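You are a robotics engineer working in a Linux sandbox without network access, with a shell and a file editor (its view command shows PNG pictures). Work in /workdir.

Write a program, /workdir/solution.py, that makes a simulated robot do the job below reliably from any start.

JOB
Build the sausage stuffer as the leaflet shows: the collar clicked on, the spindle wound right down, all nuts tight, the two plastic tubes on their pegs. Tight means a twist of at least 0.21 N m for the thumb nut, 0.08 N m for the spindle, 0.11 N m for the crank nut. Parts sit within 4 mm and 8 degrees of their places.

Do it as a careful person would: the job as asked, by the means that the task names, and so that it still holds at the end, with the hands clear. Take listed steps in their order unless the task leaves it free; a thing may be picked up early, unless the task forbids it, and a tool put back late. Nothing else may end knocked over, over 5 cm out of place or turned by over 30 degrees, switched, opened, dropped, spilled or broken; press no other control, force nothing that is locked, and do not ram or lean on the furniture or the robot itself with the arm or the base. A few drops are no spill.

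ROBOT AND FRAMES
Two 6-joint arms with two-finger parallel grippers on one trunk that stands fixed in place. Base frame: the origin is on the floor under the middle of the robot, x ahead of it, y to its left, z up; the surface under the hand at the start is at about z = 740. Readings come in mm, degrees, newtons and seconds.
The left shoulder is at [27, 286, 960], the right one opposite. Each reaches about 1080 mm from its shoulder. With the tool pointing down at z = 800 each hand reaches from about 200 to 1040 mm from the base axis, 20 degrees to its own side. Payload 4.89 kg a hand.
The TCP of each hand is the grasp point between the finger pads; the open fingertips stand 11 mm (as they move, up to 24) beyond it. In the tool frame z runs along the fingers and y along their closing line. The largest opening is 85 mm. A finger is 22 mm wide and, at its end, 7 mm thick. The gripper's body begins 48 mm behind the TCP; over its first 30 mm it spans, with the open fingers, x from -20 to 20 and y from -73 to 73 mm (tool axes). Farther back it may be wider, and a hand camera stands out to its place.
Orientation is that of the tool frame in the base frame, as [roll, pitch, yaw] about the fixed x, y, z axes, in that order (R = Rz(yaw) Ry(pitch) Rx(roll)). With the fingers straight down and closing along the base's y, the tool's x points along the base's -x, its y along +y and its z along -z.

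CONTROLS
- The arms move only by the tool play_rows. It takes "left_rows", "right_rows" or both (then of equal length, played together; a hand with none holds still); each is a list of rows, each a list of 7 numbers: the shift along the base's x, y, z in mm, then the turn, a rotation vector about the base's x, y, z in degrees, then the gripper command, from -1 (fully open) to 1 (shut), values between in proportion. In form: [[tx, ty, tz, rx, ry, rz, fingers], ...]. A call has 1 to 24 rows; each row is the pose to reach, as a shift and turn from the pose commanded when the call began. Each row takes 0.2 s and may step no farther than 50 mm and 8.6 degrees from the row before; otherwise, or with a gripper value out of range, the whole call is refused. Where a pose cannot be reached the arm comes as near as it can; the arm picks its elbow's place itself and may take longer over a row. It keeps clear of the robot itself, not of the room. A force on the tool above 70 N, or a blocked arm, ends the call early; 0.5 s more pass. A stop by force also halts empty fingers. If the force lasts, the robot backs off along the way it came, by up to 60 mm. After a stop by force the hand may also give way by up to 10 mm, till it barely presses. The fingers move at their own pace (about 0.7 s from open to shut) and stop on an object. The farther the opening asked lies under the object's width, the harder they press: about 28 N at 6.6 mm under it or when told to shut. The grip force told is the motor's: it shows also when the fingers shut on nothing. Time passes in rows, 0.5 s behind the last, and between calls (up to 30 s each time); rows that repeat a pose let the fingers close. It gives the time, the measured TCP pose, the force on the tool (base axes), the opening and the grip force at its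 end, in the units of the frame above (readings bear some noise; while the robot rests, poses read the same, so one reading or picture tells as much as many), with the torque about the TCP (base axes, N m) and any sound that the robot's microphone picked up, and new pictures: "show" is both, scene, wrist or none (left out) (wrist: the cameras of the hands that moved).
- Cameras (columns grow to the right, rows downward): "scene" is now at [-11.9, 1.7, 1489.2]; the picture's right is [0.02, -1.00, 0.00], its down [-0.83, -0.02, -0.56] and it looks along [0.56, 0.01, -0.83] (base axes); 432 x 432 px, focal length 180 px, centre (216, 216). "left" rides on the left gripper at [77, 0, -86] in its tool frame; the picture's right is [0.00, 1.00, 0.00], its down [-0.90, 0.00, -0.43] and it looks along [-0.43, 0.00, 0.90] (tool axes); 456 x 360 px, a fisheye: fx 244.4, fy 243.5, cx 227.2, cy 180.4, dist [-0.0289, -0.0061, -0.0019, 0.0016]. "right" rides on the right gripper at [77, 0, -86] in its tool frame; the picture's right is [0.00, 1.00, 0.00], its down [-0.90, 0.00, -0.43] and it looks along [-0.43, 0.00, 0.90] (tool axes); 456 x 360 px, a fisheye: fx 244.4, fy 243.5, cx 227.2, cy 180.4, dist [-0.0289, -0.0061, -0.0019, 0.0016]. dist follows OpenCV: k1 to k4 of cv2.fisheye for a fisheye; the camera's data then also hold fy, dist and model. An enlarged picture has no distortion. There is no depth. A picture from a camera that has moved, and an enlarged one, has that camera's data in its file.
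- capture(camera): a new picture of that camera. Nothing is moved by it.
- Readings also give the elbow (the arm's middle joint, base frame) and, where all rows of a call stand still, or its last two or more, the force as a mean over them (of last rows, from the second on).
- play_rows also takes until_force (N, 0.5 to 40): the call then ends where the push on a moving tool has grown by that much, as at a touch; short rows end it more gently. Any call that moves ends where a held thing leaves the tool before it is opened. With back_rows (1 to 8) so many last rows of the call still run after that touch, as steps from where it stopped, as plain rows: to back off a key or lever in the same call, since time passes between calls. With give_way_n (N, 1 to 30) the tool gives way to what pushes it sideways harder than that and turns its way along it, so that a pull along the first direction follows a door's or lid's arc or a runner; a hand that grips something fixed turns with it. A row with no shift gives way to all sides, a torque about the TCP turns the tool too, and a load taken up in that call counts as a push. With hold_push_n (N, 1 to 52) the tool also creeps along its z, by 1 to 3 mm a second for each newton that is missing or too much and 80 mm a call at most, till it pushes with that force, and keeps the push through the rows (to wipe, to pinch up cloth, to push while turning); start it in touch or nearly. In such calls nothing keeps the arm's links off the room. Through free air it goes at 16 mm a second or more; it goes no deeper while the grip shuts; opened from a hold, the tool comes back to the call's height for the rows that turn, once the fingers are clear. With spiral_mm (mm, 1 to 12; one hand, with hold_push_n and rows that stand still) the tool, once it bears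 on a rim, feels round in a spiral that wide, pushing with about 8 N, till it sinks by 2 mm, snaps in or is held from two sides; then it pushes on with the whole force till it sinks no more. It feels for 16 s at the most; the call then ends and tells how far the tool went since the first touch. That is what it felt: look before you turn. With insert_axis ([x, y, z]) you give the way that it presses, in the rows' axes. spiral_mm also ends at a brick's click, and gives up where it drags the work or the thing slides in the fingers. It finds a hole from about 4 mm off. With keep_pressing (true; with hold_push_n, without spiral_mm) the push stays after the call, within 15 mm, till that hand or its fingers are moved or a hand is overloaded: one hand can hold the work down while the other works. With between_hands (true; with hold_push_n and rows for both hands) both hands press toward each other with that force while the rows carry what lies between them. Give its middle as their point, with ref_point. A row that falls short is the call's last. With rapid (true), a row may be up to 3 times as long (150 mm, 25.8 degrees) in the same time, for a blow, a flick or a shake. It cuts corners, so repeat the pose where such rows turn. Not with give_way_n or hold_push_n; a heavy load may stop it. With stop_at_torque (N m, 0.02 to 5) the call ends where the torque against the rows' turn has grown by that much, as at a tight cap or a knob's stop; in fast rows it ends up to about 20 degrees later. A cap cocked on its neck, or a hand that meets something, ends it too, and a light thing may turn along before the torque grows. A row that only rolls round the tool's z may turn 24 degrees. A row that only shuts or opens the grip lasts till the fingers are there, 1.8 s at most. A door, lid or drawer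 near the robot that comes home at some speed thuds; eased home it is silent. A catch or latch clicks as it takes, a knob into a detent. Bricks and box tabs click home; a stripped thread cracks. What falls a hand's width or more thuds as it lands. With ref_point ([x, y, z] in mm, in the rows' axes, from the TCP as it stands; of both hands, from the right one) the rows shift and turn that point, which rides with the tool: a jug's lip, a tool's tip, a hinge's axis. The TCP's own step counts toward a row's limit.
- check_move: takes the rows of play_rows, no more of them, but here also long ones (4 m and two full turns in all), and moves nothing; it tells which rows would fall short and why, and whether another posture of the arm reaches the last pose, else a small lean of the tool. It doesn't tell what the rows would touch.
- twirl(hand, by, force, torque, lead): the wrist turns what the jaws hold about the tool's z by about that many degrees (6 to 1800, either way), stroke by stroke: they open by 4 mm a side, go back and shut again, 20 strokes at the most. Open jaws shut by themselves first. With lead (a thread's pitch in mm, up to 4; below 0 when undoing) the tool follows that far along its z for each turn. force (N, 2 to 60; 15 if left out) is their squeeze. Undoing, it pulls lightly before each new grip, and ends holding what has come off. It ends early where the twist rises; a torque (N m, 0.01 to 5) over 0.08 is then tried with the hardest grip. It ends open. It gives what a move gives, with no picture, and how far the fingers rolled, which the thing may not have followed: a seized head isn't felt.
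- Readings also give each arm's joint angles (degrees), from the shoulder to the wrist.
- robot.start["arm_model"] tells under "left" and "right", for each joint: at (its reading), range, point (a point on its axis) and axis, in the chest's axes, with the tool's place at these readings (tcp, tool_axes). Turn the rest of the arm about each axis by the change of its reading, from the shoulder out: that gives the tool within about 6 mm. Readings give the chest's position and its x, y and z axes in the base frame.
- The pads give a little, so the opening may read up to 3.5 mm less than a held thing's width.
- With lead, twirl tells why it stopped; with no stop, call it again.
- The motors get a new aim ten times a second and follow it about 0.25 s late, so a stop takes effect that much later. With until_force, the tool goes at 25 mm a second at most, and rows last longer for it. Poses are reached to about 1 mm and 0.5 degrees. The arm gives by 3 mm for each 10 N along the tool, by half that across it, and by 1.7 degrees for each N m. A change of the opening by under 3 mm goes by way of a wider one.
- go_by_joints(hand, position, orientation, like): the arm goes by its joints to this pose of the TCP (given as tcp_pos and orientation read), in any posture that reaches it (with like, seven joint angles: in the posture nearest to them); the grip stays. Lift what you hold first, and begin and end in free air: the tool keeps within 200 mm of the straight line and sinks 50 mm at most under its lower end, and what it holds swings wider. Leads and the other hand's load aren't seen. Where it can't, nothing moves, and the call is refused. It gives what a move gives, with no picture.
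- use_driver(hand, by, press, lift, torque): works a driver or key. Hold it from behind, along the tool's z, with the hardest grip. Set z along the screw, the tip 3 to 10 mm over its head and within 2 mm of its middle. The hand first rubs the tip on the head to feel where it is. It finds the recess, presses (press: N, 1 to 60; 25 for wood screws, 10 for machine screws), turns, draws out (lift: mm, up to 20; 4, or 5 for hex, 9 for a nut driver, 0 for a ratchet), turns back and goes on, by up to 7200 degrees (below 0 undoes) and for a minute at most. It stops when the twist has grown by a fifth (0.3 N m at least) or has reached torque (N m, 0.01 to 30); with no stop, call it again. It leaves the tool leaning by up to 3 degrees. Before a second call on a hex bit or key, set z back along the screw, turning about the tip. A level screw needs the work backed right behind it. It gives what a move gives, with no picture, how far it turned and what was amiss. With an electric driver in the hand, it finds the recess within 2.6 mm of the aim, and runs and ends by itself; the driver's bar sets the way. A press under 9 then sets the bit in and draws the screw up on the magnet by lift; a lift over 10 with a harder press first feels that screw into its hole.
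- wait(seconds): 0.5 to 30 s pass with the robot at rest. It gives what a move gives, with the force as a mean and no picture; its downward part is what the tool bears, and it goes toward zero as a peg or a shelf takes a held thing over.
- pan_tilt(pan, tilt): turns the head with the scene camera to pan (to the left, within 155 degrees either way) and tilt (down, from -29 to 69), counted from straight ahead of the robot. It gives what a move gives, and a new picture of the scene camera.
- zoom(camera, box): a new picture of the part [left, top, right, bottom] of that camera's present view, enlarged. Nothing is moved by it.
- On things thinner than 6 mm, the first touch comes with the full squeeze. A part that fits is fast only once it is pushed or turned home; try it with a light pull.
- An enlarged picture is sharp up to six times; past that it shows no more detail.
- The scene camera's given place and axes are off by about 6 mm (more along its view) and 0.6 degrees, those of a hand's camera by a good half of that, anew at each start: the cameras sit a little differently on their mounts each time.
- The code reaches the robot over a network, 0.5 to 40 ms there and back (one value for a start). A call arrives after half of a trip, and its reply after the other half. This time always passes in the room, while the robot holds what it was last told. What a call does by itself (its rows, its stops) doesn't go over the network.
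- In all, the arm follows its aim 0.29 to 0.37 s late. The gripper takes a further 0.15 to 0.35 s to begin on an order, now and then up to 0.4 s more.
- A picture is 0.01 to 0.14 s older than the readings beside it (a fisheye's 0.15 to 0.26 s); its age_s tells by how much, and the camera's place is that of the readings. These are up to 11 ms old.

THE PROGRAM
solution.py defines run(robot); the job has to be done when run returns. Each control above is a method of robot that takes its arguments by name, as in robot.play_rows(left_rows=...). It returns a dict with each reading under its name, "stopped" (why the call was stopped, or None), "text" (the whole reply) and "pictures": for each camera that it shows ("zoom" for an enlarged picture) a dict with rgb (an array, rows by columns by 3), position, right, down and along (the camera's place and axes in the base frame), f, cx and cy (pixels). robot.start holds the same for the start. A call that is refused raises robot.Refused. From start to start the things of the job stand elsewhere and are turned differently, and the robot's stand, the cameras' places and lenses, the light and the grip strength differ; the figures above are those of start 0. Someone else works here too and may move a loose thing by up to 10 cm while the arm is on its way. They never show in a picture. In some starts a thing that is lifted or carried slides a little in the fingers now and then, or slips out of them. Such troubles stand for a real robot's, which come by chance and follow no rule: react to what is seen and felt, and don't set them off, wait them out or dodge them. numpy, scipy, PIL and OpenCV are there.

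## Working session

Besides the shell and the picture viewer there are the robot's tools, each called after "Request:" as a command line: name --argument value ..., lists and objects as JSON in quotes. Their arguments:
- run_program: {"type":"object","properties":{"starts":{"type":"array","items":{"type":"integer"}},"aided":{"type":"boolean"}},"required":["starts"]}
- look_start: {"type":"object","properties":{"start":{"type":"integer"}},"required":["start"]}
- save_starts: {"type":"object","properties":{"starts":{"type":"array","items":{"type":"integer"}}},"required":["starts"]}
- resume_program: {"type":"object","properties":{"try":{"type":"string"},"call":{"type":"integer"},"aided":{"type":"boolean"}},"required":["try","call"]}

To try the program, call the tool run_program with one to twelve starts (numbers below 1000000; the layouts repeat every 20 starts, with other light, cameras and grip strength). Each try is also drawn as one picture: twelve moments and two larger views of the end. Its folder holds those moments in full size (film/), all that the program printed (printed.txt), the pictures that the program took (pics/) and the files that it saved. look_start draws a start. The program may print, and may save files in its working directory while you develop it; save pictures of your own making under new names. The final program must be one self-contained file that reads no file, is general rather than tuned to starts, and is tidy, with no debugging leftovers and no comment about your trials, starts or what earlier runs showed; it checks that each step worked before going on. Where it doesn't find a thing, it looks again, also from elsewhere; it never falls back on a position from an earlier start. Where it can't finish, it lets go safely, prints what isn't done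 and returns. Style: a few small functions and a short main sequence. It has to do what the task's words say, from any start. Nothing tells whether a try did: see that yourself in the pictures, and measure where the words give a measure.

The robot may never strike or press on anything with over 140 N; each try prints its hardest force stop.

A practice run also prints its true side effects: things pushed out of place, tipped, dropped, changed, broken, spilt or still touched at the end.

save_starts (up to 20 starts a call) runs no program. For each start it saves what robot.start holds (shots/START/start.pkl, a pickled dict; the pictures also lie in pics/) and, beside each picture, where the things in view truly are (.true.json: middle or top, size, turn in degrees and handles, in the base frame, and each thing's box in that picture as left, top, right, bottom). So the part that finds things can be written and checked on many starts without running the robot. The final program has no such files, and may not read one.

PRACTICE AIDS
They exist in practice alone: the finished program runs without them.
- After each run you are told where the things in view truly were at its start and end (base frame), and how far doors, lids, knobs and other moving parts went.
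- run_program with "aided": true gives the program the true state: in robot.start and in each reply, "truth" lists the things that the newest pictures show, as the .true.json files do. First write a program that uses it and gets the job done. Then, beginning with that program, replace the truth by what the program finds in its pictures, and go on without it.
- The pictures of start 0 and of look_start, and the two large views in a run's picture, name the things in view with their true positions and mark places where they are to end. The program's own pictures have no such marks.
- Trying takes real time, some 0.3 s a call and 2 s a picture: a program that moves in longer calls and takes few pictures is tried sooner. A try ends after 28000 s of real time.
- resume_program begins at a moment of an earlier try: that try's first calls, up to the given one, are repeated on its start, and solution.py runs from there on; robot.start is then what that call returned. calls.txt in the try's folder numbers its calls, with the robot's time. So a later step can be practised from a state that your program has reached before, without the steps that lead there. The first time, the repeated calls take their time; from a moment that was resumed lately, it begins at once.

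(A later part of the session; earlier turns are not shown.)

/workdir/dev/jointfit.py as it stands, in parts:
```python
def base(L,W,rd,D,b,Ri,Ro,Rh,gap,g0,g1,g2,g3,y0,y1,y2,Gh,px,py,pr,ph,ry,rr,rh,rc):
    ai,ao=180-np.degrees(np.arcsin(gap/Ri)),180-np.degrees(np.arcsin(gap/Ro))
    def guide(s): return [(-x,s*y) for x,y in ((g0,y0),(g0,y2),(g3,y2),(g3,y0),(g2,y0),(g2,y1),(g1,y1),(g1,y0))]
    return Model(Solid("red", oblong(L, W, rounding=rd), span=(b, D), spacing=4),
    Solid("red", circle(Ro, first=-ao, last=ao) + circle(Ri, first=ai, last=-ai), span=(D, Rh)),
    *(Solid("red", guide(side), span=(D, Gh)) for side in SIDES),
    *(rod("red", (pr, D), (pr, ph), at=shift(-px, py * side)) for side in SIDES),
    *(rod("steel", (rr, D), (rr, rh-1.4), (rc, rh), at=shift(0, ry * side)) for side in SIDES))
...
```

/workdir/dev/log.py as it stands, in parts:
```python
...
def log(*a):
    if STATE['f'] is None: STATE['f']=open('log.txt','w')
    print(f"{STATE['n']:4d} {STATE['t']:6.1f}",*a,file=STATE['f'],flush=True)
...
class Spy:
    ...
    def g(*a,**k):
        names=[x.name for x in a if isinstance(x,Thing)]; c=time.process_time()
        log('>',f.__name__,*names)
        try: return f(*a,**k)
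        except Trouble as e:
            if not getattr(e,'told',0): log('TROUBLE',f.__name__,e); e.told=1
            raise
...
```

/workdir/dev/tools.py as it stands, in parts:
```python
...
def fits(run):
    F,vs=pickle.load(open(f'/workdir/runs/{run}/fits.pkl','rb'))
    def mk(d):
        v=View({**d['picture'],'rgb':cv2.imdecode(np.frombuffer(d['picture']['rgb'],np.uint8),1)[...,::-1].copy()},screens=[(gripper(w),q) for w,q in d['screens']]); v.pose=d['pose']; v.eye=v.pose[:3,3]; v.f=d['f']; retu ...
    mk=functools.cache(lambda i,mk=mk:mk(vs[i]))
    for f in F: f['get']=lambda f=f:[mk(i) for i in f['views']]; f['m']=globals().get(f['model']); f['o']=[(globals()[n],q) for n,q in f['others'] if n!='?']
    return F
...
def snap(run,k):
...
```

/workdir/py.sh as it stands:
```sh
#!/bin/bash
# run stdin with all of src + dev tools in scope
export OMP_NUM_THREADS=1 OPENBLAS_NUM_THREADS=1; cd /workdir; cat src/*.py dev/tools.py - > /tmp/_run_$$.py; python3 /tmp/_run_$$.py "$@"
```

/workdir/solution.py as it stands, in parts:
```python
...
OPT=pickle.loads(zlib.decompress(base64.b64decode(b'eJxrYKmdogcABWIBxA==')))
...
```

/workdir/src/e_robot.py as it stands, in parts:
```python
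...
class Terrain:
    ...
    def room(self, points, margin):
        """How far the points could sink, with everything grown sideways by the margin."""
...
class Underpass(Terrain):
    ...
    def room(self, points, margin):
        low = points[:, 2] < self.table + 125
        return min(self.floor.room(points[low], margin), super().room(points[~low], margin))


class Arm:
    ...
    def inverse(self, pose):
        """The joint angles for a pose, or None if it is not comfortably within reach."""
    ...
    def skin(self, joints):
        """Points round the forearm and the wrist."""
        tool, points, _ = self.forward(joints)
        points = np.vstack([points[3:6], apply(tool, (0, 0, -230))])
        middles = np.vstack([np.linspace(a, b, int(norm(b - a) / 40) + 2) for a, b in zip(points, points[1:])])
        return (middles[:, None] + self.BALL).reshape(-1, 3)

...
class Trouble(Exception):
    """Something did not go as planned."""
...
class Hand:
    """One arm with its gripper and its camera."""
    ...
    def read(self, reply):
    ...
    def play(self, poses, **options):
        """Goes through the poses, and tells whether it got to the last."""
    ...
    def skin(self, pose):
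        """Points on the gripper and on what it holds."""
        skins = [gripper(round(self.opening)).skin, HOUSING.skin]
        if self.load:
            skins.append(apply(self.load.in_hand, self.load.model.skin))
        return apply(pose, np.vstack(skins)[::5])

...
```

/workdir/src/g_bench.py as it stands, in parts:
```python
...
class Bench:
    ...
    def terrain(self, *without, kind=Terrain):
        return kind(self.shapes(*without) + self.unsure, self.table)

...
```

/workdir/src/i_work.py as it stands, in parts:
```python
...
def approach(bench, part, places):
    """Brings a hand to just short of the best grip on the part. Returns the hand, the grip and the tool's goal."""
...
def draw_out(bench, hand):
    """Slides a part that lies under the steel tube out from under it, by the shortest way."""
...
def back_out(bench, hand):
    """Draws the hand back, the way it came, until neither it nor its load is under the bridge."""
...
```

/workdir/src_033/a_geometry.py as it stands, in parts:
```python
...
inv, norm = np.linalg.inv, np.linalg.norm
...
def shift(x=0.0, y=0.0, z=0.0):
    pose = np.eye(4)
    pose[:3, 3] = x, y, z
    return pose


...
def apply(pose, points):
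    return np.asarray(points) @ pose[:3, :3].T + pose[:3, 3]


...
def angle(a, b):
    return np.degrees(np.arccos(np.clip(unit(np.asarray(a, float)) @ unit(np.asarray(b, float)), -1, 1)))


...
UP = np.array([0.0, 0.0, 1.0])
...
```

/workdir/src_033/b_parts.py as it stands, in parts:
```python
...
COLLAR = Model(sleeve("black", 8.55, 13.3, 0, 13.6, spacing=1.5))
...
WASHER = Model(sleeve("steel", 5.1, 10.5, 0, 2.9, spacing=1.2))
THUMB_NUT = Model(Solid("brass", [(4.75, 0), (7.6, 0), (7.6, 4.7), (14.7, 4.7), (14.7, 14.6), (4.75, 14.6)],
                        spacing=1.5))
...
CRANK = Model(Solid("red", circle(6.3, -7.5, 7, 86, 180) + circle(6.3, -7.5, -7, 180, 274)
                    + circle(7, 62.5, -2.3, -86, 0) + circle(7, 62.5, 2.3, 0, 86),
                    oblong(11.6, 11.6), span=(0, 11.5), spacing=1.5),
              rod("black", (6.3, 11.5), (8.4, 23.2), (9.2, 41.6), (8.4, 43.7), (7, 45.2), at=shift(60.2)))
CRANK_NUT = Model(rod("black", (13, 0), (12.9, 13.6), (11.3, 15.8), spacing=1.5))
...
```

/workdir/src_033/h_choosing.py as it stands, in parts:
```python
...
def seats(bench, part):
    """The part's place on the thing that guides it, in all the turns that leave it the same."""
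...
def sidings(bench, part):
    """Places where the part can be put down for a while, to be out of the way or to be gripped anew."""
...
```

```bash
cd /workdir && cat > dev/x_stress.py <<'EOF'
_follow=Hand.follow; _drops={}; _dice=[]
def follow(self,poses):
    import sys
    if not _dice: _dice.append(np.random.default_rng([int(self.lens['rgb'].sum()),OPT.get('seed',0)]))
    rng,part=_dice[0],self.load
    if part and sys._getframe(1).f_code.co_name=='hover' and len(poses)>6 and id(part) not in _drops:
        _drops[id(part)]=1
        small=part.model in (WASHER,THUMB_NUT,CRANK_NUT,CRANK,COLLAR)
        if rng.random()<OPT.get('p',.3)*(1.4 if small else 1):
            k=rng.integers(1,len(poses)-1); origin,head,tail=self.pose,poses[:k],[*poses[k:k+3],poses[-1],poses[-1]][:3]
            if len(head)>20: self.play(head[:-8]); origin,head=head[-9],head[-8:]
            rows=self.rows(origin,[*head,*tail])
            self.asked=min(self.held+12,85)
            for r in next(iter(rows.values()))[len(head):]: r[6]=float(1-self.asked/42.5)
            self.read(self.robot.play_rows(**rows))
            log('FORCED DROP',part.name,k,len(poses),'at',apply(inv(STATE['bench'].base.pose),(head[-1]@part.in_hand)[:3,3]))
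            part.last_seen,self.load=self.pose@part.in_hand,None
            raise Trouble('it has slipped out of the fingers')
    _follow(self,poses)
Hand.follow=follow
EOF
cat > dev/t_520.py <<'EOF'
b=snap('033_start520',11); F=fits('033_start520'); part=b.parts[11]; part.pose=F[458]['pose']; hand=b.hands[-1]
Hand.reaches=lambda *a:True
def fol(s,p): s.pose=p[-1]; s.joints=s.arm.inverse(p[-1]) if s.arm.inverse(p[-1]) is not None else s.joints
Hand.follow=fol
def sl(s,way,pace,**k): print('slide',way); s.pose=shift(*way)@s.pose
Hand.slide=sl
t=time.process_time(); h,g,back=approach(b,part,seats(b,part)+sidings(b,part)); T=part.pose@g.pose
print(h.name,g.cost,back,angle(T[:3,2],-UP),time.process_time()-t)
h.pose=T; h.load=part; h.opening=21; part.in_hand=inv(g.pose); part.pose=None; h.grip=g
draw_out(b,h); back_out(b,h); print(b.terrain().room(h.skin(h.pose),5))
EOF
timeout 300 ./py.sh < dev/t_520.py; python3 dev.py last=2 p=1 extra=dev/x_stress.py
```

```text
right 15.5 35 44.55026181003214 4.513951905
slide [-13.33 -16.29  21.38]
21.965816984891127
2000 lines
```

Request:
run_program --starts '[3]' --aided true

```text
start 3: the program ran to its end; ended at 541 s after 293 calls; force stops 0; side effects: none; picture: runs/034_start3/film.png
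truly, at the start (base frame, mm): stuffer base middle [680.0, -180.0, 825.0], turned -90.0 degrees; stuffer barrel middle [716.0, 19.0, 790.0], turned -95.0 degrees; steel tube middle [524.0, 4.0, 766.0], turned -95.0 degrees; locking fork middle [636.0, 15.0, 777.0], turned -95.0 degrees; piston middle [741.0, 167.0, 794.0], turned -95.0 degrees; piston seal middle [511.0, -161.0, 744.0], turned -107.0 degrees; seal plate middle [637.0, 175.0, 765.0], turned -95.0 degrees; stuffer bridge middle [685.0, -420.0, 765.0], turned -90.0 degrees; spacer middle [760.0, -350.0, 810.0], turned -90.0 degrees; washer middle [615.0, -350.0, 757.0], turned -90.0 degrees; white tube middle [792.0, -490.0, 790.0], turned -94.0 degrees; spacer middle [760.0, -405.0, 810.0], turned -90.0 degrees; washer middle [615.0, -405.0, 757.0], turned -90.0 degrees; black tube middle [702.0, -672.0, 782.0], turned 54.0 degrees; crank middle [538.0, -356.0, 771.0], turned -84.0 degrees; stem collar middle [583.0, 61.0, 755.0], turned 88.0 degrees
truly, at the end (base frame, mm): stuffer base middle [680.0, -180.0, 825.0], turned -90.0 degrees; stuffer barrel middle [667.0, -179.0, 798.0], turned -90.0 degrees; steel tube middle [587.0, -179.0, 773.0], turned -87.0 degrees; locking fork middle [622.0, -180.0, 785.0], turned 90.0 degrees; piston middle [740.0, 167.0, 794.0], turned -95.0 degrees; piston seal middle [511.0, -161.0, 744.0], turned -107.0 degrees; seal plate middle [635.0, 176.0, 765.0], turned -95.0 degrees; stuffer bridge middle [685.0, -420.0, 765.0], turned -90.0 degrees; spacer middle [760.0, -350.0, 810.0], turned -90.0 degrees; washer middle [615.0, -350.0, 757.0], turned -90.0 degrees; white tube middle [792.0, -490.0, 790.0], turned -94.0 degrees; spacer middle [760.0, -405.0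, 810.0], turned -90.0 degrees; washer middle [615.0, -405.0, 757.0], turned -90.0 degrees; black tube middle [702.0, -672.0, 782.0], turned 54.0 degrees; crank middle [538.0, -356.0, 771.0], turned -84.0 degrees; stem collar middle [581.0, 62.0, 755.0], turned 87.0 degrees
Trouble with the barrel: it has slipped out of the fingers.
Trouble with the steel tube: it has slipped out of the fingers.
Trouble with the fork: it has slipped out of the fingers.
t 541 cpu 133 rss 297
```

```bash
cd /workdir && grep -E "^ *[0-9]+ +[0-9.]+ (done|FAILED|TROUBLE|NOT|SEARCH|FORCED|place|grip)" runs/034_start3/log.txt | cut -c5-130; grep -A1 FORCED runs/034_start3/log.txt | head -3 | cut -c1-300; sed -n 20,23p runs/034_start3/log.txt | cut -c1-300; python3 dev.py p=0.3 attempts=12 extra=dev/x_stress.py
```

```text
  152.3 grip cost 2.0 lean 0 open 18 back 35 room 12 left
  160.7 FORCED DROP barrel 2 10 at [ 49.7 198.9  78.3]
  160.7 TROUBLE hover it has slipped out of the fingers
  175.2 SEARCH barrel [612.1  62.2 750.1] 130 -> [464.9 -78.8 828.3] tilt 108
  204.1 SEARCH barrel [623.  102.3 750.1] 300 -> [679.6  25.7 815.2] tilt 34
  229.8 grip cost 2.0 lean 32 open 18 back 35 room 12 left
  244.6 place [528.   95.9 747.7] ASIDE 12 lean 0 misfit 0.6 0.3
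  268.1 grip cost 2.0 lean 0 open 18 back 35 room 12 left
  281.7 place [673.9  86.4 747.7] ASIDE 13 lean 1 misfit 0.4 0.3
  302.7 grip cost 2.0 lean 0 open 18 back 35 room 12 left
  319.2 place [ 680.2 -179.6  756.1] final lean 1 misfit 0.6 0.2
  339.0 done barrel [0.9 0.4 0.3] tilt 0.1 238s cpu 35
  355.8 grip cost 2.0 lean 1 open 34 back 35 room 12 left
  364.2 FORCED DROP steel tube 4 10 at [-90.2  99.2  77.9]
  364.2 TROUBLE hover it has slipped out of the fingers
  381.3 SEARCH steel tube [ 598.7 -179.3  750.1] 130 -> [ 555.8 -108.5  761.2] tilt 106
  399.2 grip cost 2.0 lean 16 open 34 back 35 room 12 left
  410.3 place [ 631.5 -179.3  774.5] final lean 1 misfit 0.4 0.2
  430.5 done steel tube [1.  0.7 2. ] tilt 3.4 92s cpu 14
  445.6 grip cost 2.0 lean 6 open 73 back 35 room 12 left
  453.5 FORCED DROP fork 3 11 at [-48.4 195.1 118.7]
  453.5 TROUBLE hover it has slipped out of the fingers
  469.1 SEARCH fork [ 638.5 -100.2  750.1] 130 -> [574.1 -52.  754.2] tilt 89
  502.1 grip cost 11.0 lean 46 open 73 back 35 room 5 left
  520.9 place [ 622.6 -179.6  756.1] final lean 45 misfit 0.6 0.4
  540.8 done fork [-0.4 -0.   0.3] tilt 0.2 110s cpu 25
  75  160.7 FORCED DROP barrel 2 10 at [ 49.7 198.9  78.3]
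  75  160.7 TROUBLE hover it has slipped out of the fingers
--
  33   47.9 fit#8 find COLLAR sup 0.59 moved [ 0.5  0.6 -1.7 -2.5 -1.   0.4] at [583.9  60.7 746.2] tilt 8.6
  35   68.8     21r [-290.   484.9  -81.3   -7.5    5.6 -104.7] l  -> [ 398.8  517.5 1090.1] F [-0.2 -0.3  0.6] w 85.4 0.1  left_mean force: [-0.16, 0.42, -0.24] right_mean force: [0.08, -0.02, -0.05]
  37   73.0     17r [234.9 397.5 -10.8  -6.5 -14.  -49.7] r  -> [ 634.7 -126.2 1080.5] F [0.2 1.3 0.3] w 85.3 0.1  left_mean force: [-0.26, -0.2, 0.1] right_mean force: [0.13, 0.62, -0.04]
  40   76.3     13r [ -37.   -53.  -106.    -6.4  -14.    49.6] r  -> [ 598.1 -176.8  972.9] F [-0.7  0.4 -0.1] w 85.3 0.0  left_mean force: [0.15, 0.06, 0.03] right_mean force: [-0.3, -0.37, -0.17]
2000 lines
```

Request:
run_program --starts '[0,2,4,8,11,12,13,14,18,19]' --aided true

```text
start 0: the program ran to its end; ended at 2155 s after 887 calls; force stops 0; side effects: none; picture: runs/035_start0/film.png
truly, at the start (base frame, mm): stuffer base middle [439.0, -39.0, 825.0], turned -96.0 degrees; stuffer barrel middle [532.0, 164.0, 790.0], turned -88.0 degrees; steel tube middle [343.0, 129.0, 766.0], turned -88.0 degrees; locking fork middle [453.0, 152.0, 777.0], turned -88.0 degrees; piston middle [541.0, 314.0, 794.0], turned -88.0 degrees; piston seal middle [302.0, 346.0, 757.0], turned -139.0 degrees; seal plate middle [425.0, 296.0, 765.0], turned -78.0 degrees; stuffer bridge middle [530.0, -369.0, 757.0], turned -95.0 degrees; spacer middle [560.0, -200.0, 810.0], turned -90.0 degrees; washer middle [415.0, -200.0, 757.0], turned -90.0 degrees; white tube middle [661.0, -332.0, 752.0], turned -100.0 degrees; spacer middle [560.0, -255.0, 810.0], turned -90.0 degrees; washer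 middle [415.0, -255.0, 757.0], turned -90.0 degrees; black tube middle [676.0, -355.0, 782.0], turned 170.0 degrees; crank middle [443.0, -352.0, 775.0], turned -117.0 degrees; stem collar middle [294.0, 246.0, 755.0], turned -55.0 degrees
truly, at the end (base frame, mm): stuffer base middle [439.0, -39.0, 825.0], turned -96.0 degrees; stuffer barrel middle [426.0, -38.0, 798.0], turned -95.0 degrees; steel tube middle [346.0, -31.0, 773.0], turned -96.0 degrees; locking fork middle [382.0, -33.0, 785.0], turned 84.0 degrees; piston middle [439.0, -41.0, 806.0], turned -50.0 degrees; piston seal middle [439.0, -40.0, 772.0], turned -129.0 degrees; seal plate middle [439.0, -41.0, 786.0], turned -105.0 degrees; stuffer bridge middle [439.0, -39.0, 890.0], turned 84.0 degrees; spacer middle [447.0, 34.0, 818.0], turned -148.0 degrees; washer middle [447.0, 34.0, 894.0], turned -73.0 degrees; white tube middle [378.0, 41.0, 798.0], turned -39.0 degrees; spacer middle [431.0, -113.0, 818.0], turned -120.0 degrees; washer middle [431.0, -113.0, 894.0], turned -98.0 degrees; black tube middle [364.0, -105.0, 798.0], turned 76.0 degrees; crank middle [441.0, -67.0, 951.0], turned -86.0 degrees; stem collar middle [439.0, -41.0, 802.0], turned -19.0 degrees
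Trouble with the fork: it has slipped out of the fingers.
Trouble with the collar: it has slipped out of the fingers.
Trouble with the spacer: it has slipped out of the fingers.
Trouble with the thumb nut: it has slipped out of the fingers.
t 2155 cpu 224 rss 306

start 2: the program ran to its end; ended at 803 s after 415 calls; force stops 0; side effects: none; picture: runs/035_start2/film.png
truly, at the start (base frame, mm): stuffer base middle [501.0, -27.0, 825.0], turned -89.0 degrees; stuffer barrel middle [584.0, 170.0, 790.0], turned -90.0 degrees; steel tube middle [394.0, 140.0, 766.0], turned -90.0 degrees; locking fork middle [505.0, 160.0, 777.0], turned -90.0 degrees; piston middle [597.0, 320.0, 794.0], turned -90.0 degrees; piston seal middle [323.0, 316.0, 755.0], turned 103.0 degrees; seal plate middle [493.0, 320.0, 765.0], turned -90.0 degrees; stuffer bridge middle [535.0, -270.0, 765.0], turned -90.0 degrees; spacer middle [610.0, -200.0, 810.0], turned -90.0 degrees; washer middle [465.0, -200.0, 757.0], turned -90.0 degrees; white tube middle [582.0, -392.0, 790.0], turned 9.0 degrees; spacer middle [610.0, -255.0, 810.0], turned -90.0 degrees; washer middle [465.0, -255.0, 757.0], turned -90.0 degrees; black tube middle [644.0, -420.0, 790.0], turned -46.0 degrees; crank middle [547.0, -468.0, 765.0], turned -9.0 degrees; stem collar middle [483.0, 247.0, 755.0], turned -49.0 degrees
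truly, at the end (base frame, mm): stuffer base middle [501.0, -27.0, 825.0], turned -89.0 degrees; stuffer barrel middle [488.0, -27.0, 798.0], turned -86.0 degrees; steel tube middle [395.0, -33.0, 764.0], turned -85.0 degrees; locking fork middle [368.0, -79.0, 742.0], turned -178.0 degrees; piston middle [597.0, 320.0, 794.0], turned -90.0 degrees; piston seal middle [323.0, 316.0, 755.0], turned 103.0 degrees; seal plate middle [493.0, 320.0, 765.0], turned -90.0 degrees; stuffer bridge middle [535.0, -270.0, 765.0], turned -90.0 degrees; spacer middle [610.0, -200.0, 810.0], turned -90.0 degrees; washer middle [465.0, -200.0, 757.0], turned -90.0 degrees; white tube middle [582.0, -392.0, 790.0], turned 9.0 degrees; spacer middle [610.0, -255.0, 810.0], turned -90.0 degrees; washer middle [465.0, -255.0, 757.0], turned -90.0 degrees; black tube middle [644.0, -420.0, 790.0], turned -46.0 degrees; crank middle [547.0, -468.0, 765.0], turned -9.0 degrees; stem collar middle [483.0, 247.0, 755.0], turned -49.0 degrees
Trouble with the steel tube: it has slipped out of the fingers.
Trouble with the fork: it has slipped out of the fingers.
Trouble with the fork: it does not go in.
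Trouble with the fork: it has slipped out of the fingers.
Trouble with the fork: there is no room to grip it.
Trouble with the fork: there is no room to grip it.
Trouble with the fork: there is no room to grip it.
Trouble with the fork: there is no room to grip it.
Trouble with the fork: there is no room to grip it.
Trouble with the fork: there is no room to grip it.
Trouble with the fork: there is no room to grip it.
Not done: fork, piston, seal, seal plate, collar, spacer, spacer, bridge, washer, washer, thumb nut, thumb nut, spindle, crank, crank nut, white tube, black tube
t 802 cpu 156 rss 311

start 4: the program ran to its end; ended at 2268 s after 1001 calls; force stops 0; side effects: none; picture: runs/035_start4/film.png
truly, at the start (base frame, mm): stuffer base middle [530.0, -130.0, 825.0], turned -90.0 degrees; stuffer barrel middle [584.0, 67.0, 790.0], turned -90.0 degrees; steel tube middle [395.0, 37.0, 766.0], turned -90.0 degrees; locking fork middle [505.0, 57.0, 777.0], turned -90.0 degrees; piston middle [597.0, 217.0, 794.0], turned -90.0 degrees; piston seal middle [357.0, 146.0, 757.0], turned -171.0 degrees; seal plate middle [493.0, 217.0, 765.0], turned -90.0 degrees; stuffer bridge middle [431.0, -351.0, 757.0], turned -91.0 degrees; spacer middle [610.0, -300.0, 810.0], turned -90.0 degrees; washer middle [465.0, -300.0, 757.0], turned -90.0 degrees; white tube middle [610.0, -440.0, 790.0], turned -90.0 degrees; spacer middle [610.0, -355.0, 810.0], turned -90.0 degrees; washer middle [465.0, -355.0, 757.0], turned -90.0 degrees; black tube middle [643.0, -498.0, 790.0], turned 39.0 degrees; crank middle [381.0, -117.0, 763.0], turned 15.0 degrees; stem collar middle [296.0, 35.0, 747.0], turned 83.0 degrees
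truly, at the end (base frame, mm): stuffer base middle [530.0, -130.0, 825.0], turned -90.0 degrees; stuffer barrel middle [518.0, -130.0, 798.0], turned -90.0 degrees; steel tube middle [436.0, -130.0, 773.0], turned 83.0 degrees; locking fork middle [472.0, -130.0, 785.0], turned -90.0 degrees; piston middle [533.0, -130.0, 806.0], turned -38.0 degrees; piston seal middle [532.0, -130.0, 772.0], turned 176.0 degrees; seal plate middle [532.0, -130.0, 786.0], turned -52.0 degrees; stuffer bridge middle [530.0, -130.0, 890.0], turned 90.0 degrees; spacer middle [530.0, -56.0, 818.0], turned -22.0 degrees; washer middle [530.0, -55.0, 894.0], turned -87.0 degrees; white tube middle [463.0, -57.0, 798.0], turned -120.0 degrees; spacer middle [531.0, -204.0, 818.0], turned -24.0 degrees; washer middle [530.0, -204.0, 894.0], turned 22.0 degrees; black tube middle [461.0, -203.0, 798.0], turned 91.0 degrees; crank middle [527.0, -157.0, 951.0], turned -97.0 degrees; stem collar middle [533.0, -130.0, 802.0], turned 12.0 degrees
Trouble with the barrel: it has slipped out of the fingers.
Trouble with the steel tube: it has slipped out of the fingers.
Trouble with the steel tube: it has slipped out of the fingers.
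Trouble with the fork: it has slipped out of the fingers.
Trouble with the piston: it has slipped out of the fingers.
Trouble with the bridge: it has slipped out of the fingers.
Trouble with the washer: it has slipped out of the fingers.
Trouble with the washer: the fingers missed it.
Trouble with the black tube: it has slipped out of the fingers.
t 2268 cpu 244 rss 327

start 8: the program ran to its end; ended at 992 s after 496 calls; force stops 0; side effects: none; picture: runs/035_start8/film.png
truly, at the start (base frame, mm): stuffer base middle [530.0, 20.0, 825.0], turned -90.0 degrees; stuffer barrel middle [340.0, 12.0, 782.0], turned -44.0 degrees; steel tube middle [392.0, 206.0, 766.0], turned -91.0 degrees; locking fork middle [503.0, 224.0, 777.0], turned -91.0 degrees; piston middle [597.0, 383.0, 794.0], turned -91.0 degrees; piston seal middle [355.0, 367.0, 756.0], turned -170.0 degrees; seal plate middle [493.0, 384.0, 765.0], turned -91.0 degrees; stuffer bridge middle [539.0, -187.0, 765.0], turned -103.0 degrees; spacer middle [610.0, -150.0, 810.0], turned -90.0 degrees; washer middle [465.0, -150.0, 757.0], turned -90.0 degrees; white tube middle [610.0, -290.0, 790.0], turned -90.0 degrees; spacer middle [610.0, -205.0, 810.0], turned -90.0 degrees; washer middle [465.0, -205.0, 757.0], turned -90.0 degrees; black tube middle [654.0, -476.0, 782.0], turned -2.0 degrees; crank middle [305.0, -371.0, 768.0], turned 68.0 degrees; stem collar middle [474.0, 286.0, 755.0], turned 76.0 degrees
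truly, at the end (base frame, mm): stuffer base middle [530.0, 20.0, 825.0], turned -90.0 degrees; stuffer barrel middle [517.0, 20.0, 798.0], turned -87.0 degrees; steel tube middle [437.0, 16.0, 773.0], turned -87.0 degrees; locking fork middle [472.0, 19.0, 785.0], turned -90.0 degrees; piston middle [530.0, 19.0, 806.0], turned -67.0 degrees; piston seal middle [530.0, 19.0, 772.0], turned 142.0 degrees; seal plate middle [530.0, 19.0, 786.0], turned 131.0 degrees; stuffer bridge middle [539.0, -187.0, 765.0], turned -103.0 degrees; spacer middle [610.0, -150.0, 810.0], turned -90.0 degrees; washer middle [465.0, -150.0, 757.0], turned -90.0 degrees; white tube middle [610.0, -290.0, 790.0], turned -90.0 degrees; spacer middle [610.0, -205.0, 810.0], turned -90.0 degrees; washer middle [465.0, -205.0, 757.0], turned -90.0 degrees; black tube middle [654.0, -476.0, 782.0], turned -2.0 degrees; crank middle [305.0, -371.0, 768.0], turned 68.0 degrees; stem collar middle [531.0, 19.0, 804.0], turned 56.0 degrees
Trouble with the barrel: it has slipped out of the fingers.
Trouble with the piston: it has slipped out of the fingers.
Trouble with the seal: it has slipped out of the fingers.
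Trouble with the collar: it has slipped out of the fingers.
Trouble with the collar: there is no room to grip it.
Trouble with the collar: there is no room to grip it.
Trouble with the collar: there is no room to grip it.
Trouble with the collar: there is no room to grip it.
Trouble with the collar: there is no room to grip it.
Trouble with the collar: there is no room to grip it.
Trouble with the collar: there is no room to grip it.
Trouble with the collar: there is no room to grip it.
Trouble with the collar: there is no room to grip it.
Trouble with the collar: there is no room to grip it.
Trouble with the collar: there is no room to grip it.
Not done: collar, spacer, spacer, bridge, washer, washer, thumb nut, thumb nut, spindle, crank, crank nut, white tube, black tube
t 992 cpu 225 rss 311

start 11: the program ran to its end; ended at 2289 s after 1060 calls; force stops 0; side effects: none; picture: runs/035_start11/film.png
truly, at the start (base frame, mm): stuffer base middle [640.0, -184.0, 825.0], turned -83.0 degrees; stuffer barrel middle [724.0, 18.0, 790.0], turned -93.0 degrees; steel tube middle [533.0, -3.0, 766.0], turned -93.0 degrees; locking fork middle [645.0, 12.0, 777.0], turned -93.0 degrees; piston middle [745.0, 167.0, 794.0], turned -93.0 degrees; piston seal middle [477.0, 166.0, 754.0], turned 103.0 degrees; seal plate middle [615.0, 268.0, 754.0], turned -96.0 degrees; stuffer bridge middle [711.0, -442.0, 764.0], turned -89.0 degrees; spacer middle [760.0, -350.0, 810.0], turned -90.0 degrees; washer middle [615.0, -350.0, 757.0], turned -90.0 degrees; white tube middle [760.0, -490.0, 790.0], turned -90.0 degrees; spacer middle [760.0, -405.0, 810.0], turned -90.0 degrees; washer middle [615.0, -405.0, 757.0], turned -90.0 degrees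; black tube middle [861.0, -599.0, 751.0], turned 104.0 degrees; crank middle [524.0, -488.0, 771.0], turned 97.0 degrees; stem collar middle [576.0, 69.0, 755.0], turned 141.0 degrees
truly, at the end (base frame, mm): stuffer base middle [640.0, -184.0, 825.0], turned -83.0 degrees; stuffer barrel middle [627.0, -187.0, 798.0], turned -82.0 degrees; steel tube middle [547.0, -199.0, 773.0], turned -82.0 degrees; locking fork middle [582.0, -192.0, 785.0], turned -83.0 degrees; piston middle [639.0, -185.0, 806.0], turned -6.0 degrees; piston seal middle [640.0, -185.0, 772.0], turned 58.0 degrees; seal plate middle [639.0, -185.0, 786.0], turned -90.0 degrees; stuffer bridge middle [640.0, -184.0, 890.0], turned 97.0 degrees; spacer middle [630.0, -111.0, 818.0], turned -85.0 degrees; washer middle [630.0, -110.0, 894.0], turned -88.0 degrees; white tube middle [564.0, -120.0, 798.0], turned -67.0 degrees; spacer middle [649.0, -257.0, 818.0], turned -60.0 degrees; washer middle [649.0, -257.0, 894.0], turned -84.0 degrees; black tube middle [581.0, -264.0, 798.0], turned -135.0 degrees; crank middle [632.0, -210.0, 951.0], turned -108.0 degrees; stem collar middle [639.0, -185.0, 802.0], turned -84.0 degrees
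Trouble with the barrel: it has slipped out of the fingers.
Trouble with the fork: it has slipped out of the fingers.
Trouble with the seal: it has slipped out of the fingers.
Trouble with the collar: it has slipped out of the fingers.
Trouble with the collar: the fingers met something on the way to it.
Trouble with the spacer: it has slipped out of the fingers.
Trouble with the bridge: it has slipped out of the fingers.
Trouble with the crank nut: it has slipped out of the fingers.
Trouble with the white tube: it has slipped out of the fingers.
Trouble with the black tube: it has slipped out of the fingers.
t 2289 cpu 282 rss 323

start 12: the program ran to its end; ended at 2622 s after 1067 calls; force stops 0; side effects: none; picture: runs/035_start12/film.png
truly, at the start (base frame, mm): stuffer base middle [483.0, -76.0, 825.0], turned 84.0 degrees; stuffer barrel middle [621.0, 115.0, 790.0], turned -93.0 degrees; steel tube middle [430.0, 94.0, 766.0], turned -93.0 degrees; locking fork middle [542.0, 109.0, 777.0], turned -93.0 degrees; piston middle [641.0, 265.0, 794.0], turned -93.0 degrees; piston seal middle [372.0, 285.0, 755.0], turned -66.0 degrees; seal plate middle [527.0, 281.0, 765.0], turned -58.0 degrees; stuffer bridge middle [597.0, -294.0, 765.0], turned 93.0 degrees; spacer middle [660.0, -250.0, 810.0], turned -90.0 degrees; washer middle [515.0, -250.0, 757.0], turned -90.0 degrees; white tube middle [767.0, -387.0, 752.0], turned 98.0 degrees; spacer middle [660.0, -305.0, 810.0], turned -90.0 degrees; washer middle [515.0, -305.0, 757.0], turned -90.0 degrees; black tube middle [629.0, -465.0, 790.0], turned 10.0 degrees; crank middle [729.0, -515.0, 763.0], turned -55.0 degrees; stem collar middle [401.0, 196.0, 755.0], turned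 -82.0 degrees
truly, at the end (base frame, mm): stuffer base middle [483.0, -76.0, 825.0], turned 84.0 degrees; stuffer barrel middle [497.0, -78.0, 798.0], turned 84.0 degrees; steel tube middle [576.0, -86.0, 773.0], turned -95.0 degrees; locking fork middle [539.0, -84.0, 788.0], turned -96.0 degrees; piston middle [484.0, -78.0, 806.0], turned -142.0 degrees; piston seal middle [483.0, -78.0, 772.0], turned -93.0 degrees; seal plate middle [484.0, -78.0, 786.0], turned 165.0 degrees; stuffer bridge middle [483.0, -76.0, 890.0], turned -96.0 degrees; spacer middle [475.0, -150.0, 818.0], turned -2.0 degrees; washer middle [475.0, -150.0, 894.0], turned -88.0 degrees; white tube middle [543.0, -156.0, 798.0], turned 147.0 degrees; spacer middle [491.0, -3.0, 818.0], turned -65.0 degrees; washer middle [491.0, -3.0, 894.0], turned -79.0 degrees; black tube middle [560.0, -11.0, 798.0], turned -26.0 degrees; crank middle [499.0, -53.0, 951.0], turned 54.0 degrees; stem collar middle [484.0, -78.0, 802.0], turned 1.0 degrees
Trouble with the barrel: it has slipped out of the fingers.
Trouble with the steel tube: it has slipped out of the fingers.
Trouble with the piston: it has slipped out of the fingers.
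Trouble with the collar: it has slipped out of the fingers.
Trouble with the spacer: it has slipped out of the fingers.
Trouble with the bridge: it has slipped out of the fingers.
Trouble with the thumb nut: it has slipped out of the fingers.
Trouble with the spindle: it has slipped out of the fingers.
Trouble with the crank nut: it has slipped out of the fingers.
Trouble with the fork: it has slipped out of the fingers.
Trouble with the fork: the fingers met something on the way to it.
Trouble with the fork: the fingers missed it.
Trouble with the fork: it has been moved.
Trouble with the fork: the fingers missed it.
t 2622 cpu 371 rss 325

start 13: the program ran to its end; ended at 3773 s after 1844 calls; force stops 0; side effects: none; picture: runs/035_start13/film.png
truly, at the start (base frame, mm): stuffer base middle [500.0, -34.0, 825.0], turned -90.0 degrees; stuffer barrel middle [561.0, 154.0, 790.0], turned -93.0 degrees; steel tube middle [370.0, 136.0, 766.0], turned -93.0 degrees; locking fork middle [481.0, 149.0, 777.0], turned -93.0 degrees; piston middle [583.0, 303.0, 794.0], turned -93.0 degrees; piston seal middle [332.0, 343.0, 755.0], turned 33.0 degrees; seal plate middle [466.0, 403.0, 754.0], turned 38.0 degrees; stuffer bridge middle [535.0, -270.0, 765.0], turned -90.0 degrees; spacer middle [610.0, -200.0, 810.0], turned -90.0 degrees; washer middle [465.0, -200.0, 757.0], turned -90.0 degrees; white tube middle [601.0, -314.0, 790.0], turned -171.0 degrees; spacer middle [610.0, -255.0, 810.0], turned -90.0 degrees; washer middle [465.0, -255.0, 757.0], turned -90.0 degrees; black tube middle [511.0, -510.0, 751.0], turned -172.0 degrees; crank middle [673.0, -415.0, 763.0], turned 68.0 degrees; stem collar middle [421.0, 199.0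, 755.0], turned -45.0 degrees
truly, at the end (base frame, mm): stuffer base middle [500.0, -34.0, 825.0], turned -90.0 degrees; stuffer barrel middle [486.0, -35.0, 798.0], turned -89.0 degrees; steel tube middle [406.0, -36.0, 773.0], turned -89.0 degrees; locking fork middle [442.0, -35.0, 785.0], turned -90.0 degrees; piston middle [500.0, -33.0, 806.0], turned -15.0 degrees; piston seal middle [500.0, -34.0, 772.0], turned -81.0 degrees; seal plate middle [500.0, -33.0, 786.0], turned -14.0 degrees; stuffer bridge middle [499.0, -34.0, 890.0], turned -90.0 degrees; spacer middle [500.0, 40.0, 818.0], turned -21.0 degrees; washer middle [500.0, 40.0, 894.0], turned -120.0 degrees; white tube middle [155.0, -113.0, 58.0], turned -114.0 degrees; spacer middle [500.0, -108.0, 818.0], turned -137.0 degrees; washer middle [500.0, -107.0, 894.0], turned 144.0 degrees; black tube middle [511.0, -510.0, 751.0], turned -172.0 degrees; crank middle [502.0, -62.0, 951.0], turned -84.0 degrees; stem collar middle [500.0, -33.0, 802.0], turned -41.0 degrees
Trouble with the washer: it has slipped out of the fingers.
Trouble with the washer: the fingers missed it.
Trouble with the washer: the fingers missed it.
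Trouble with the washer: the fingers missed it.
Trouble with the washer: the fingers missed it.
Trouble with the washer: the fingers missed it.
Trouble with the washer: it has slipped out of the fingers.
Trouble with the washer: the fingers missed it.
Trouble with the thumb nut: it has slipped out of the fingers.
Trouble with the crank: the fingers met something on the way to it.
Trouble with the crank: the fingers met something on the way to it.
Trouble with the crank: the fingers met something on the way to it.
Trouble with the crank nut: it has been moved.
Trouble with the crank nut: it has slipped out of the fingers.
Trouble with the white tube: it has slipped out of the fingers.
Trouble with the white tube: it is nowhere to be seen.
Trouble with the white tube: it is nowhere to be seen.
Trouble with the white tube: it is nowhere to be seen.
Trouble with the white tube: it is nowhere to be seen.
Trouble with the white tube: it is nowhere to be seen.
Trouble with the white tube: it is nowhere to be seen.
Trouble with the white tube: it is nowhere to be seen.
Trouble with the white tube: it is nowhere to be seen.
Trouble with the white tube: it is nowhere to be seen.
Trouble with the white tube: it is nowhere to be seen.
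Trouble with the white tube: it is nowhere to be seen.
Not done: white tube, black tube
t 3773 cpu 547 rss 373

start 14: the program ran to its end; ended at 442 s after 223 calls; force stops 0; side effects: none; picture: runs/035_start14/film.png
truly, at the start (base frame, mm): stuffer base middle [566.0, -163.0, 825.0], turned -92.0 degrees; stuffer barrel middle [634.0, 20.0, 790.0], turned -90.0 degrees; steel tube middle [444.0, -10.0, 766.0], turned -90.0 degrees; locking fork middle [555.0, 10.0, 777.0], turned -90.0 degrees; piston middle [647.0, 170.0, 794.0], turned -90.0 degrees; piston seal middle [373.0, 228.0, 753.0], turned -50.0 degrees; seal plate middle [502.0, 200.0, 765.0], turned -10.0 degrees; stuffer bridge middle [564.0, -378.0, 765.0], turned 120.0 degrees; spacer middle [660.0, -350.0, 810.0], turned -90.0 degrees; washer middle [515.0, -350.0, 757.0], turned -90.0 degrees; white tube middle [670.0, -527.0, 790.0], turned -104.0 degrees; spacer middle [660.0, -405.0, 810.0], turned -90.0 degrees; washer middle [515.0, -405.0, 757.0], turned -90.0 degrees; black tube middle [703.0, -613.0, 782.0], turned 76.0 degrees; crank middle [517.0, -592.0, 759.0], turned 10.0 degrees; stem collar middle [523.0, 58.0, 755.0], turned 28.0 degrees
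truly, at the end (base frame, mm): stuffer base middle [566.0, -163.0, 825.0], turned -92.0 degrees; stuffer barrel middle [552.0, -177.0, 805.0], turned -15.0 degrees; steel tube middle [444.0, -10.0, 766.0], turned -90.0 degrees; locking fork middle [555.0, 10.0, 777.0], turned -90.0 degrees; piston middle [647.0, 170.0, 794.0], turned -90.0 degrees; piston seal middle [373.0, 228.0, 753.0], turned -50.0 degrees; seal plate middle [502.0, 200.0, 765.0], turned -10.0 degrees; stuffer bridge middle [564.0, -378.0, 765.0], turned 120.0 degrees; spacer middle [660.0, -350.0, 810.0], turned -90.0 degrees; washer middle [515.0, -350.0, 757.0], turned -90.0 degrees; white tube middle [670.0, -527.0, 790.0], turned -104.0 degrees; spacer middle [660.0, -405.0, 810.0], turned -90.0 degrees; washer middle [515.0, -405.0, 757.0], turned -90.0 degrees; black tube middle [703.0, -613.0, 782.0], turned 76.0 degrees; crank middle [517.0, -592.0, 759.0], turned 10.0 degrees; stem collar middle [523.0, 58.0, 755.0], turned 28.0 degrees
Trouble with the barrel: it has slipped out of the fingers.
Trouble with the barrel: there is no room to grip it.
Trouble with the barrel: there is no room to grip it.
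Trouble with the barrel: there is no room to grip it.
Trouble with the barrel: there is no room to grip it.
Trouble with the barrel: there is no room to grip it.
Trouble with the barrel: there is no room to grip it.
Trouble with the barrel: there is no room to grip it.
Trouble with the barrel: there is no room to grip it.
Trouble with the barrel: there is no room to grip it.
Trouble with the barrel: there is no room to grip it.
Trouble with the barrel: there is no room to grip it.
Not done: barrel, steel tube, fork, piston, seal, seal plate, collar, spacer, spacer, bridge, washer, washer, thumb nut, thumb nut, spindle, crank, crank nut, white tube, black tube
t 442 cpu 108 rss 280

start 18: the program ran to its end; ended at 2284 s after 1029 calls; force stops 0; side effects: none; picture: runs/035_start18/film.png
truly, at the start (base frame, mm): stuffer base middle [670.0, -137.0, 825.0], turned -89.0 degrees; stuffer barrel middle [718.0, 67.0, 790.0], turned -91.0 degrees; steel tube middle [528.0, 40.0, 766.0], turned -91.0 degrees; locking fork middle [639.0, 58.0, 777.0], turned -91.0 degrees; piston middle [734.0, 216.0, 794.0], turned -91.0 degrees; piston seal middle [491.0, 244.0, 756.0], turned 16.0 degrees; seal plate middle [628.0, 296.0, 755.0], turned -12.0 degrees; stuffer bridge middle [676.0, -369.0, 765.0], turned -89.0 degrees; spacer middle [749.0, -298.0, 810.0], turned -89.0 degrees; washer middle [604.0, -301.0, 757.0], turned -89.0 degrees; white tube middle [753.0, -403.0, 790.0], turned -164.0 degrees; spacer middle [750.0, -353.0, 810.0], turned -89.0 degrees; washer middle [605.0, -356.0, 757.0], turned -89.0 degrees; black tube middle [762.0, -609.0, 751.0], turned 22.0 degrees; crank middle [601.0, -399.0, 760.0], turned -20.0 degrees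; stem collar middle [510.0, 145.0, 755.0], turned 63.0 degrees
truly, at the end (base frame, mm): stuffer base middle [670.0, -137.0, 825.0], turned -89.0 degrees; stuffer barrel middle [656.0, -138.0, 798.0], turned -89.0 degrees; steel tube middle [577.0, -139.0, 773.0], turned -89.0 degrees; locking fork middle [612.0, -138.0, 785.0], turned -89.0 degrees; piston middle [669.0, -138.0, 806.0], turned 93.0 degrees; piston seal middle [669.0, -138.0, 772.0], turned -66.0 degrees; seal plate middle [669.0, -138.0, 786.0], turned 162.0 degrees; stuffer bridge middle [670.0, -138.0, 890.0], turned 91.0 degrees; spacer middle [669.0, -64.0, 818.0], turned -156.0 degrees; washer middle [669.0, -64.0, 894.0], turned -138.0 degrees; white tube middle [601.0, -65.0, 798.0], turned -163.0 degrees; spacer middle [671.0, -211.0, 818.0], turned 180.0 degrees; washer middle [671.0, -211.0, 894.0], turned -87.0 degrees; black tube middle [603.0, -211.0, 798.0], turned 161.0 degrees; crank middle [662.0, -164.0, 951.0], turned -107.0 degrees; stem collar middle [669.0, -138.0, 802.0], turned 44.0 degrees
Trouble with the seal: it has slipped out of the fingers.
Trouble with the collar: it has slipped out of the fingers.
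Trouble with the collar: the fingers missed it.
Trouble with the spacer: it has slipped out of the fingers.
Trouble with the washer: it has slipped out of the fingers.
Trouble with the washer: the fingers missed it.
Trouble with the washer: the fingers missed it.
Trouble with the washer: the fingers missed it.
Trouble with the washer: it has slipped out of the fingers.
Trouble with the washer: the fingers missed it.
Trouble with the thumb nut: it has slipped out of the fingers.
Trouble with the spindle: it has slipped out of the fingers.
t 2284 cpu 259 rss 322

start 19: the program ran to its end; ended at 2292 s after 1003 calls; force stops 0; side effects: none; picture: runs/035_start19/film.png
truly, at the start (base frame, mm): stuffer base middle [463.0, -79.0, 825.0], turned -90.0 degrees; stuffer barrel middle [534.0, 120.0, 790.0], turned -90.0 degrees; steel tube middle [344.0, 90.0, 766.0], turned -90.0 degrees; locking fork middle [455.0, 110.0, 777.0], turned -90.0 degrees; piston middle [547.0, 270.0, 794.0], turned -90.0 degrees; piston seal middle [294.0, -8.0, 744.0], turned -65.0 degrees; seal plate middle [302.0, 189.0, 757.0], turned -77.0 degrees; stuffer bridge middle [528.0, -549.0, 749.0], turned -22.0 degrees; spacer middle [560.0, -250.0, 810.0], turned -90.0 degrees; washer middle [415.0, -250.0, 757.0], turned -90.0 degrees; white tube middle [560.0, -390.0, 790.0], turned -90.0 degrees; spacer middle [560.0, -305.0, 810.0], turned -90.0 degrees; washer middle [415.0, -305.0, 757.0], turned -90.0 degrees; black tube middle [560.0, -460.0, 790.0], turned -90.0 degrees; crank middle [621.0, -352.0, 763.0], turned -107.0 degrees; stem collar middle [463.0, 202.0, 755.0], turned 22.0 degrees
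truly, at the end (base frame, mm): stuffer base middle [463.0, -79.0, 825.0], turned -90.0 degrees; stuffer barrel middle [449.0, -80.0, 798.0], turned -90.0 degrees; steel tube middle [369.0, -81.0, 773.0], turned -90.0 degrees; locking fork middle [405.0, -79.0, 785.0], turned -90.0 degrees; piston middle [461.0, -80.0, 806.0], turned -91.0 degrees; piston seal middle [462.0, -80.0, 772.0], turned -101.0 degrees; seal plate middle [462.0, -80.0, 786.0], turned -172.0 degrees; stuffer bridge middle [463.0, -79.0, 890.0], turned 90.0 degrees; spacer middle [463.0, -5.0, 818.0], turned -91.0 degrees; washer middle [464.0, -6.0, 894.0], turned -81.0 degrees; white tube middle [396.0, -6.0, 798.0], turned -145.0 degrees; spacer middle [462.0, -153.0, 818.0], turned -158.0 degrees; washer middle [462.0, -154.0, 894.0], turned -93.0 degrees; black tube middle [395.0, -152.0, 798.0], turned -74.0 degrees; crank middle [470.0, -106.0, 951.0], turned -77.0 degrees; stem collar middle [461.0, -80.0, 802.0], turned 108.0 degrees
Trouble with the fork: it has slipped out of the fingers.
Trouble with the piston: it has slipped out of the fingers.
Trouble with the bridge: it has slipped out of the fingers.
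Trouble with the thumb nut: it has slipped out of the fingers.
Trouble with the thumb nut: it has slipped out of the fingers.
Trouble with the crank nut: the right hand fell short of its aim.
Trouble with the crank nut: it has slipped out of the fingers.
t 2292 cpu 273 rss 322
```

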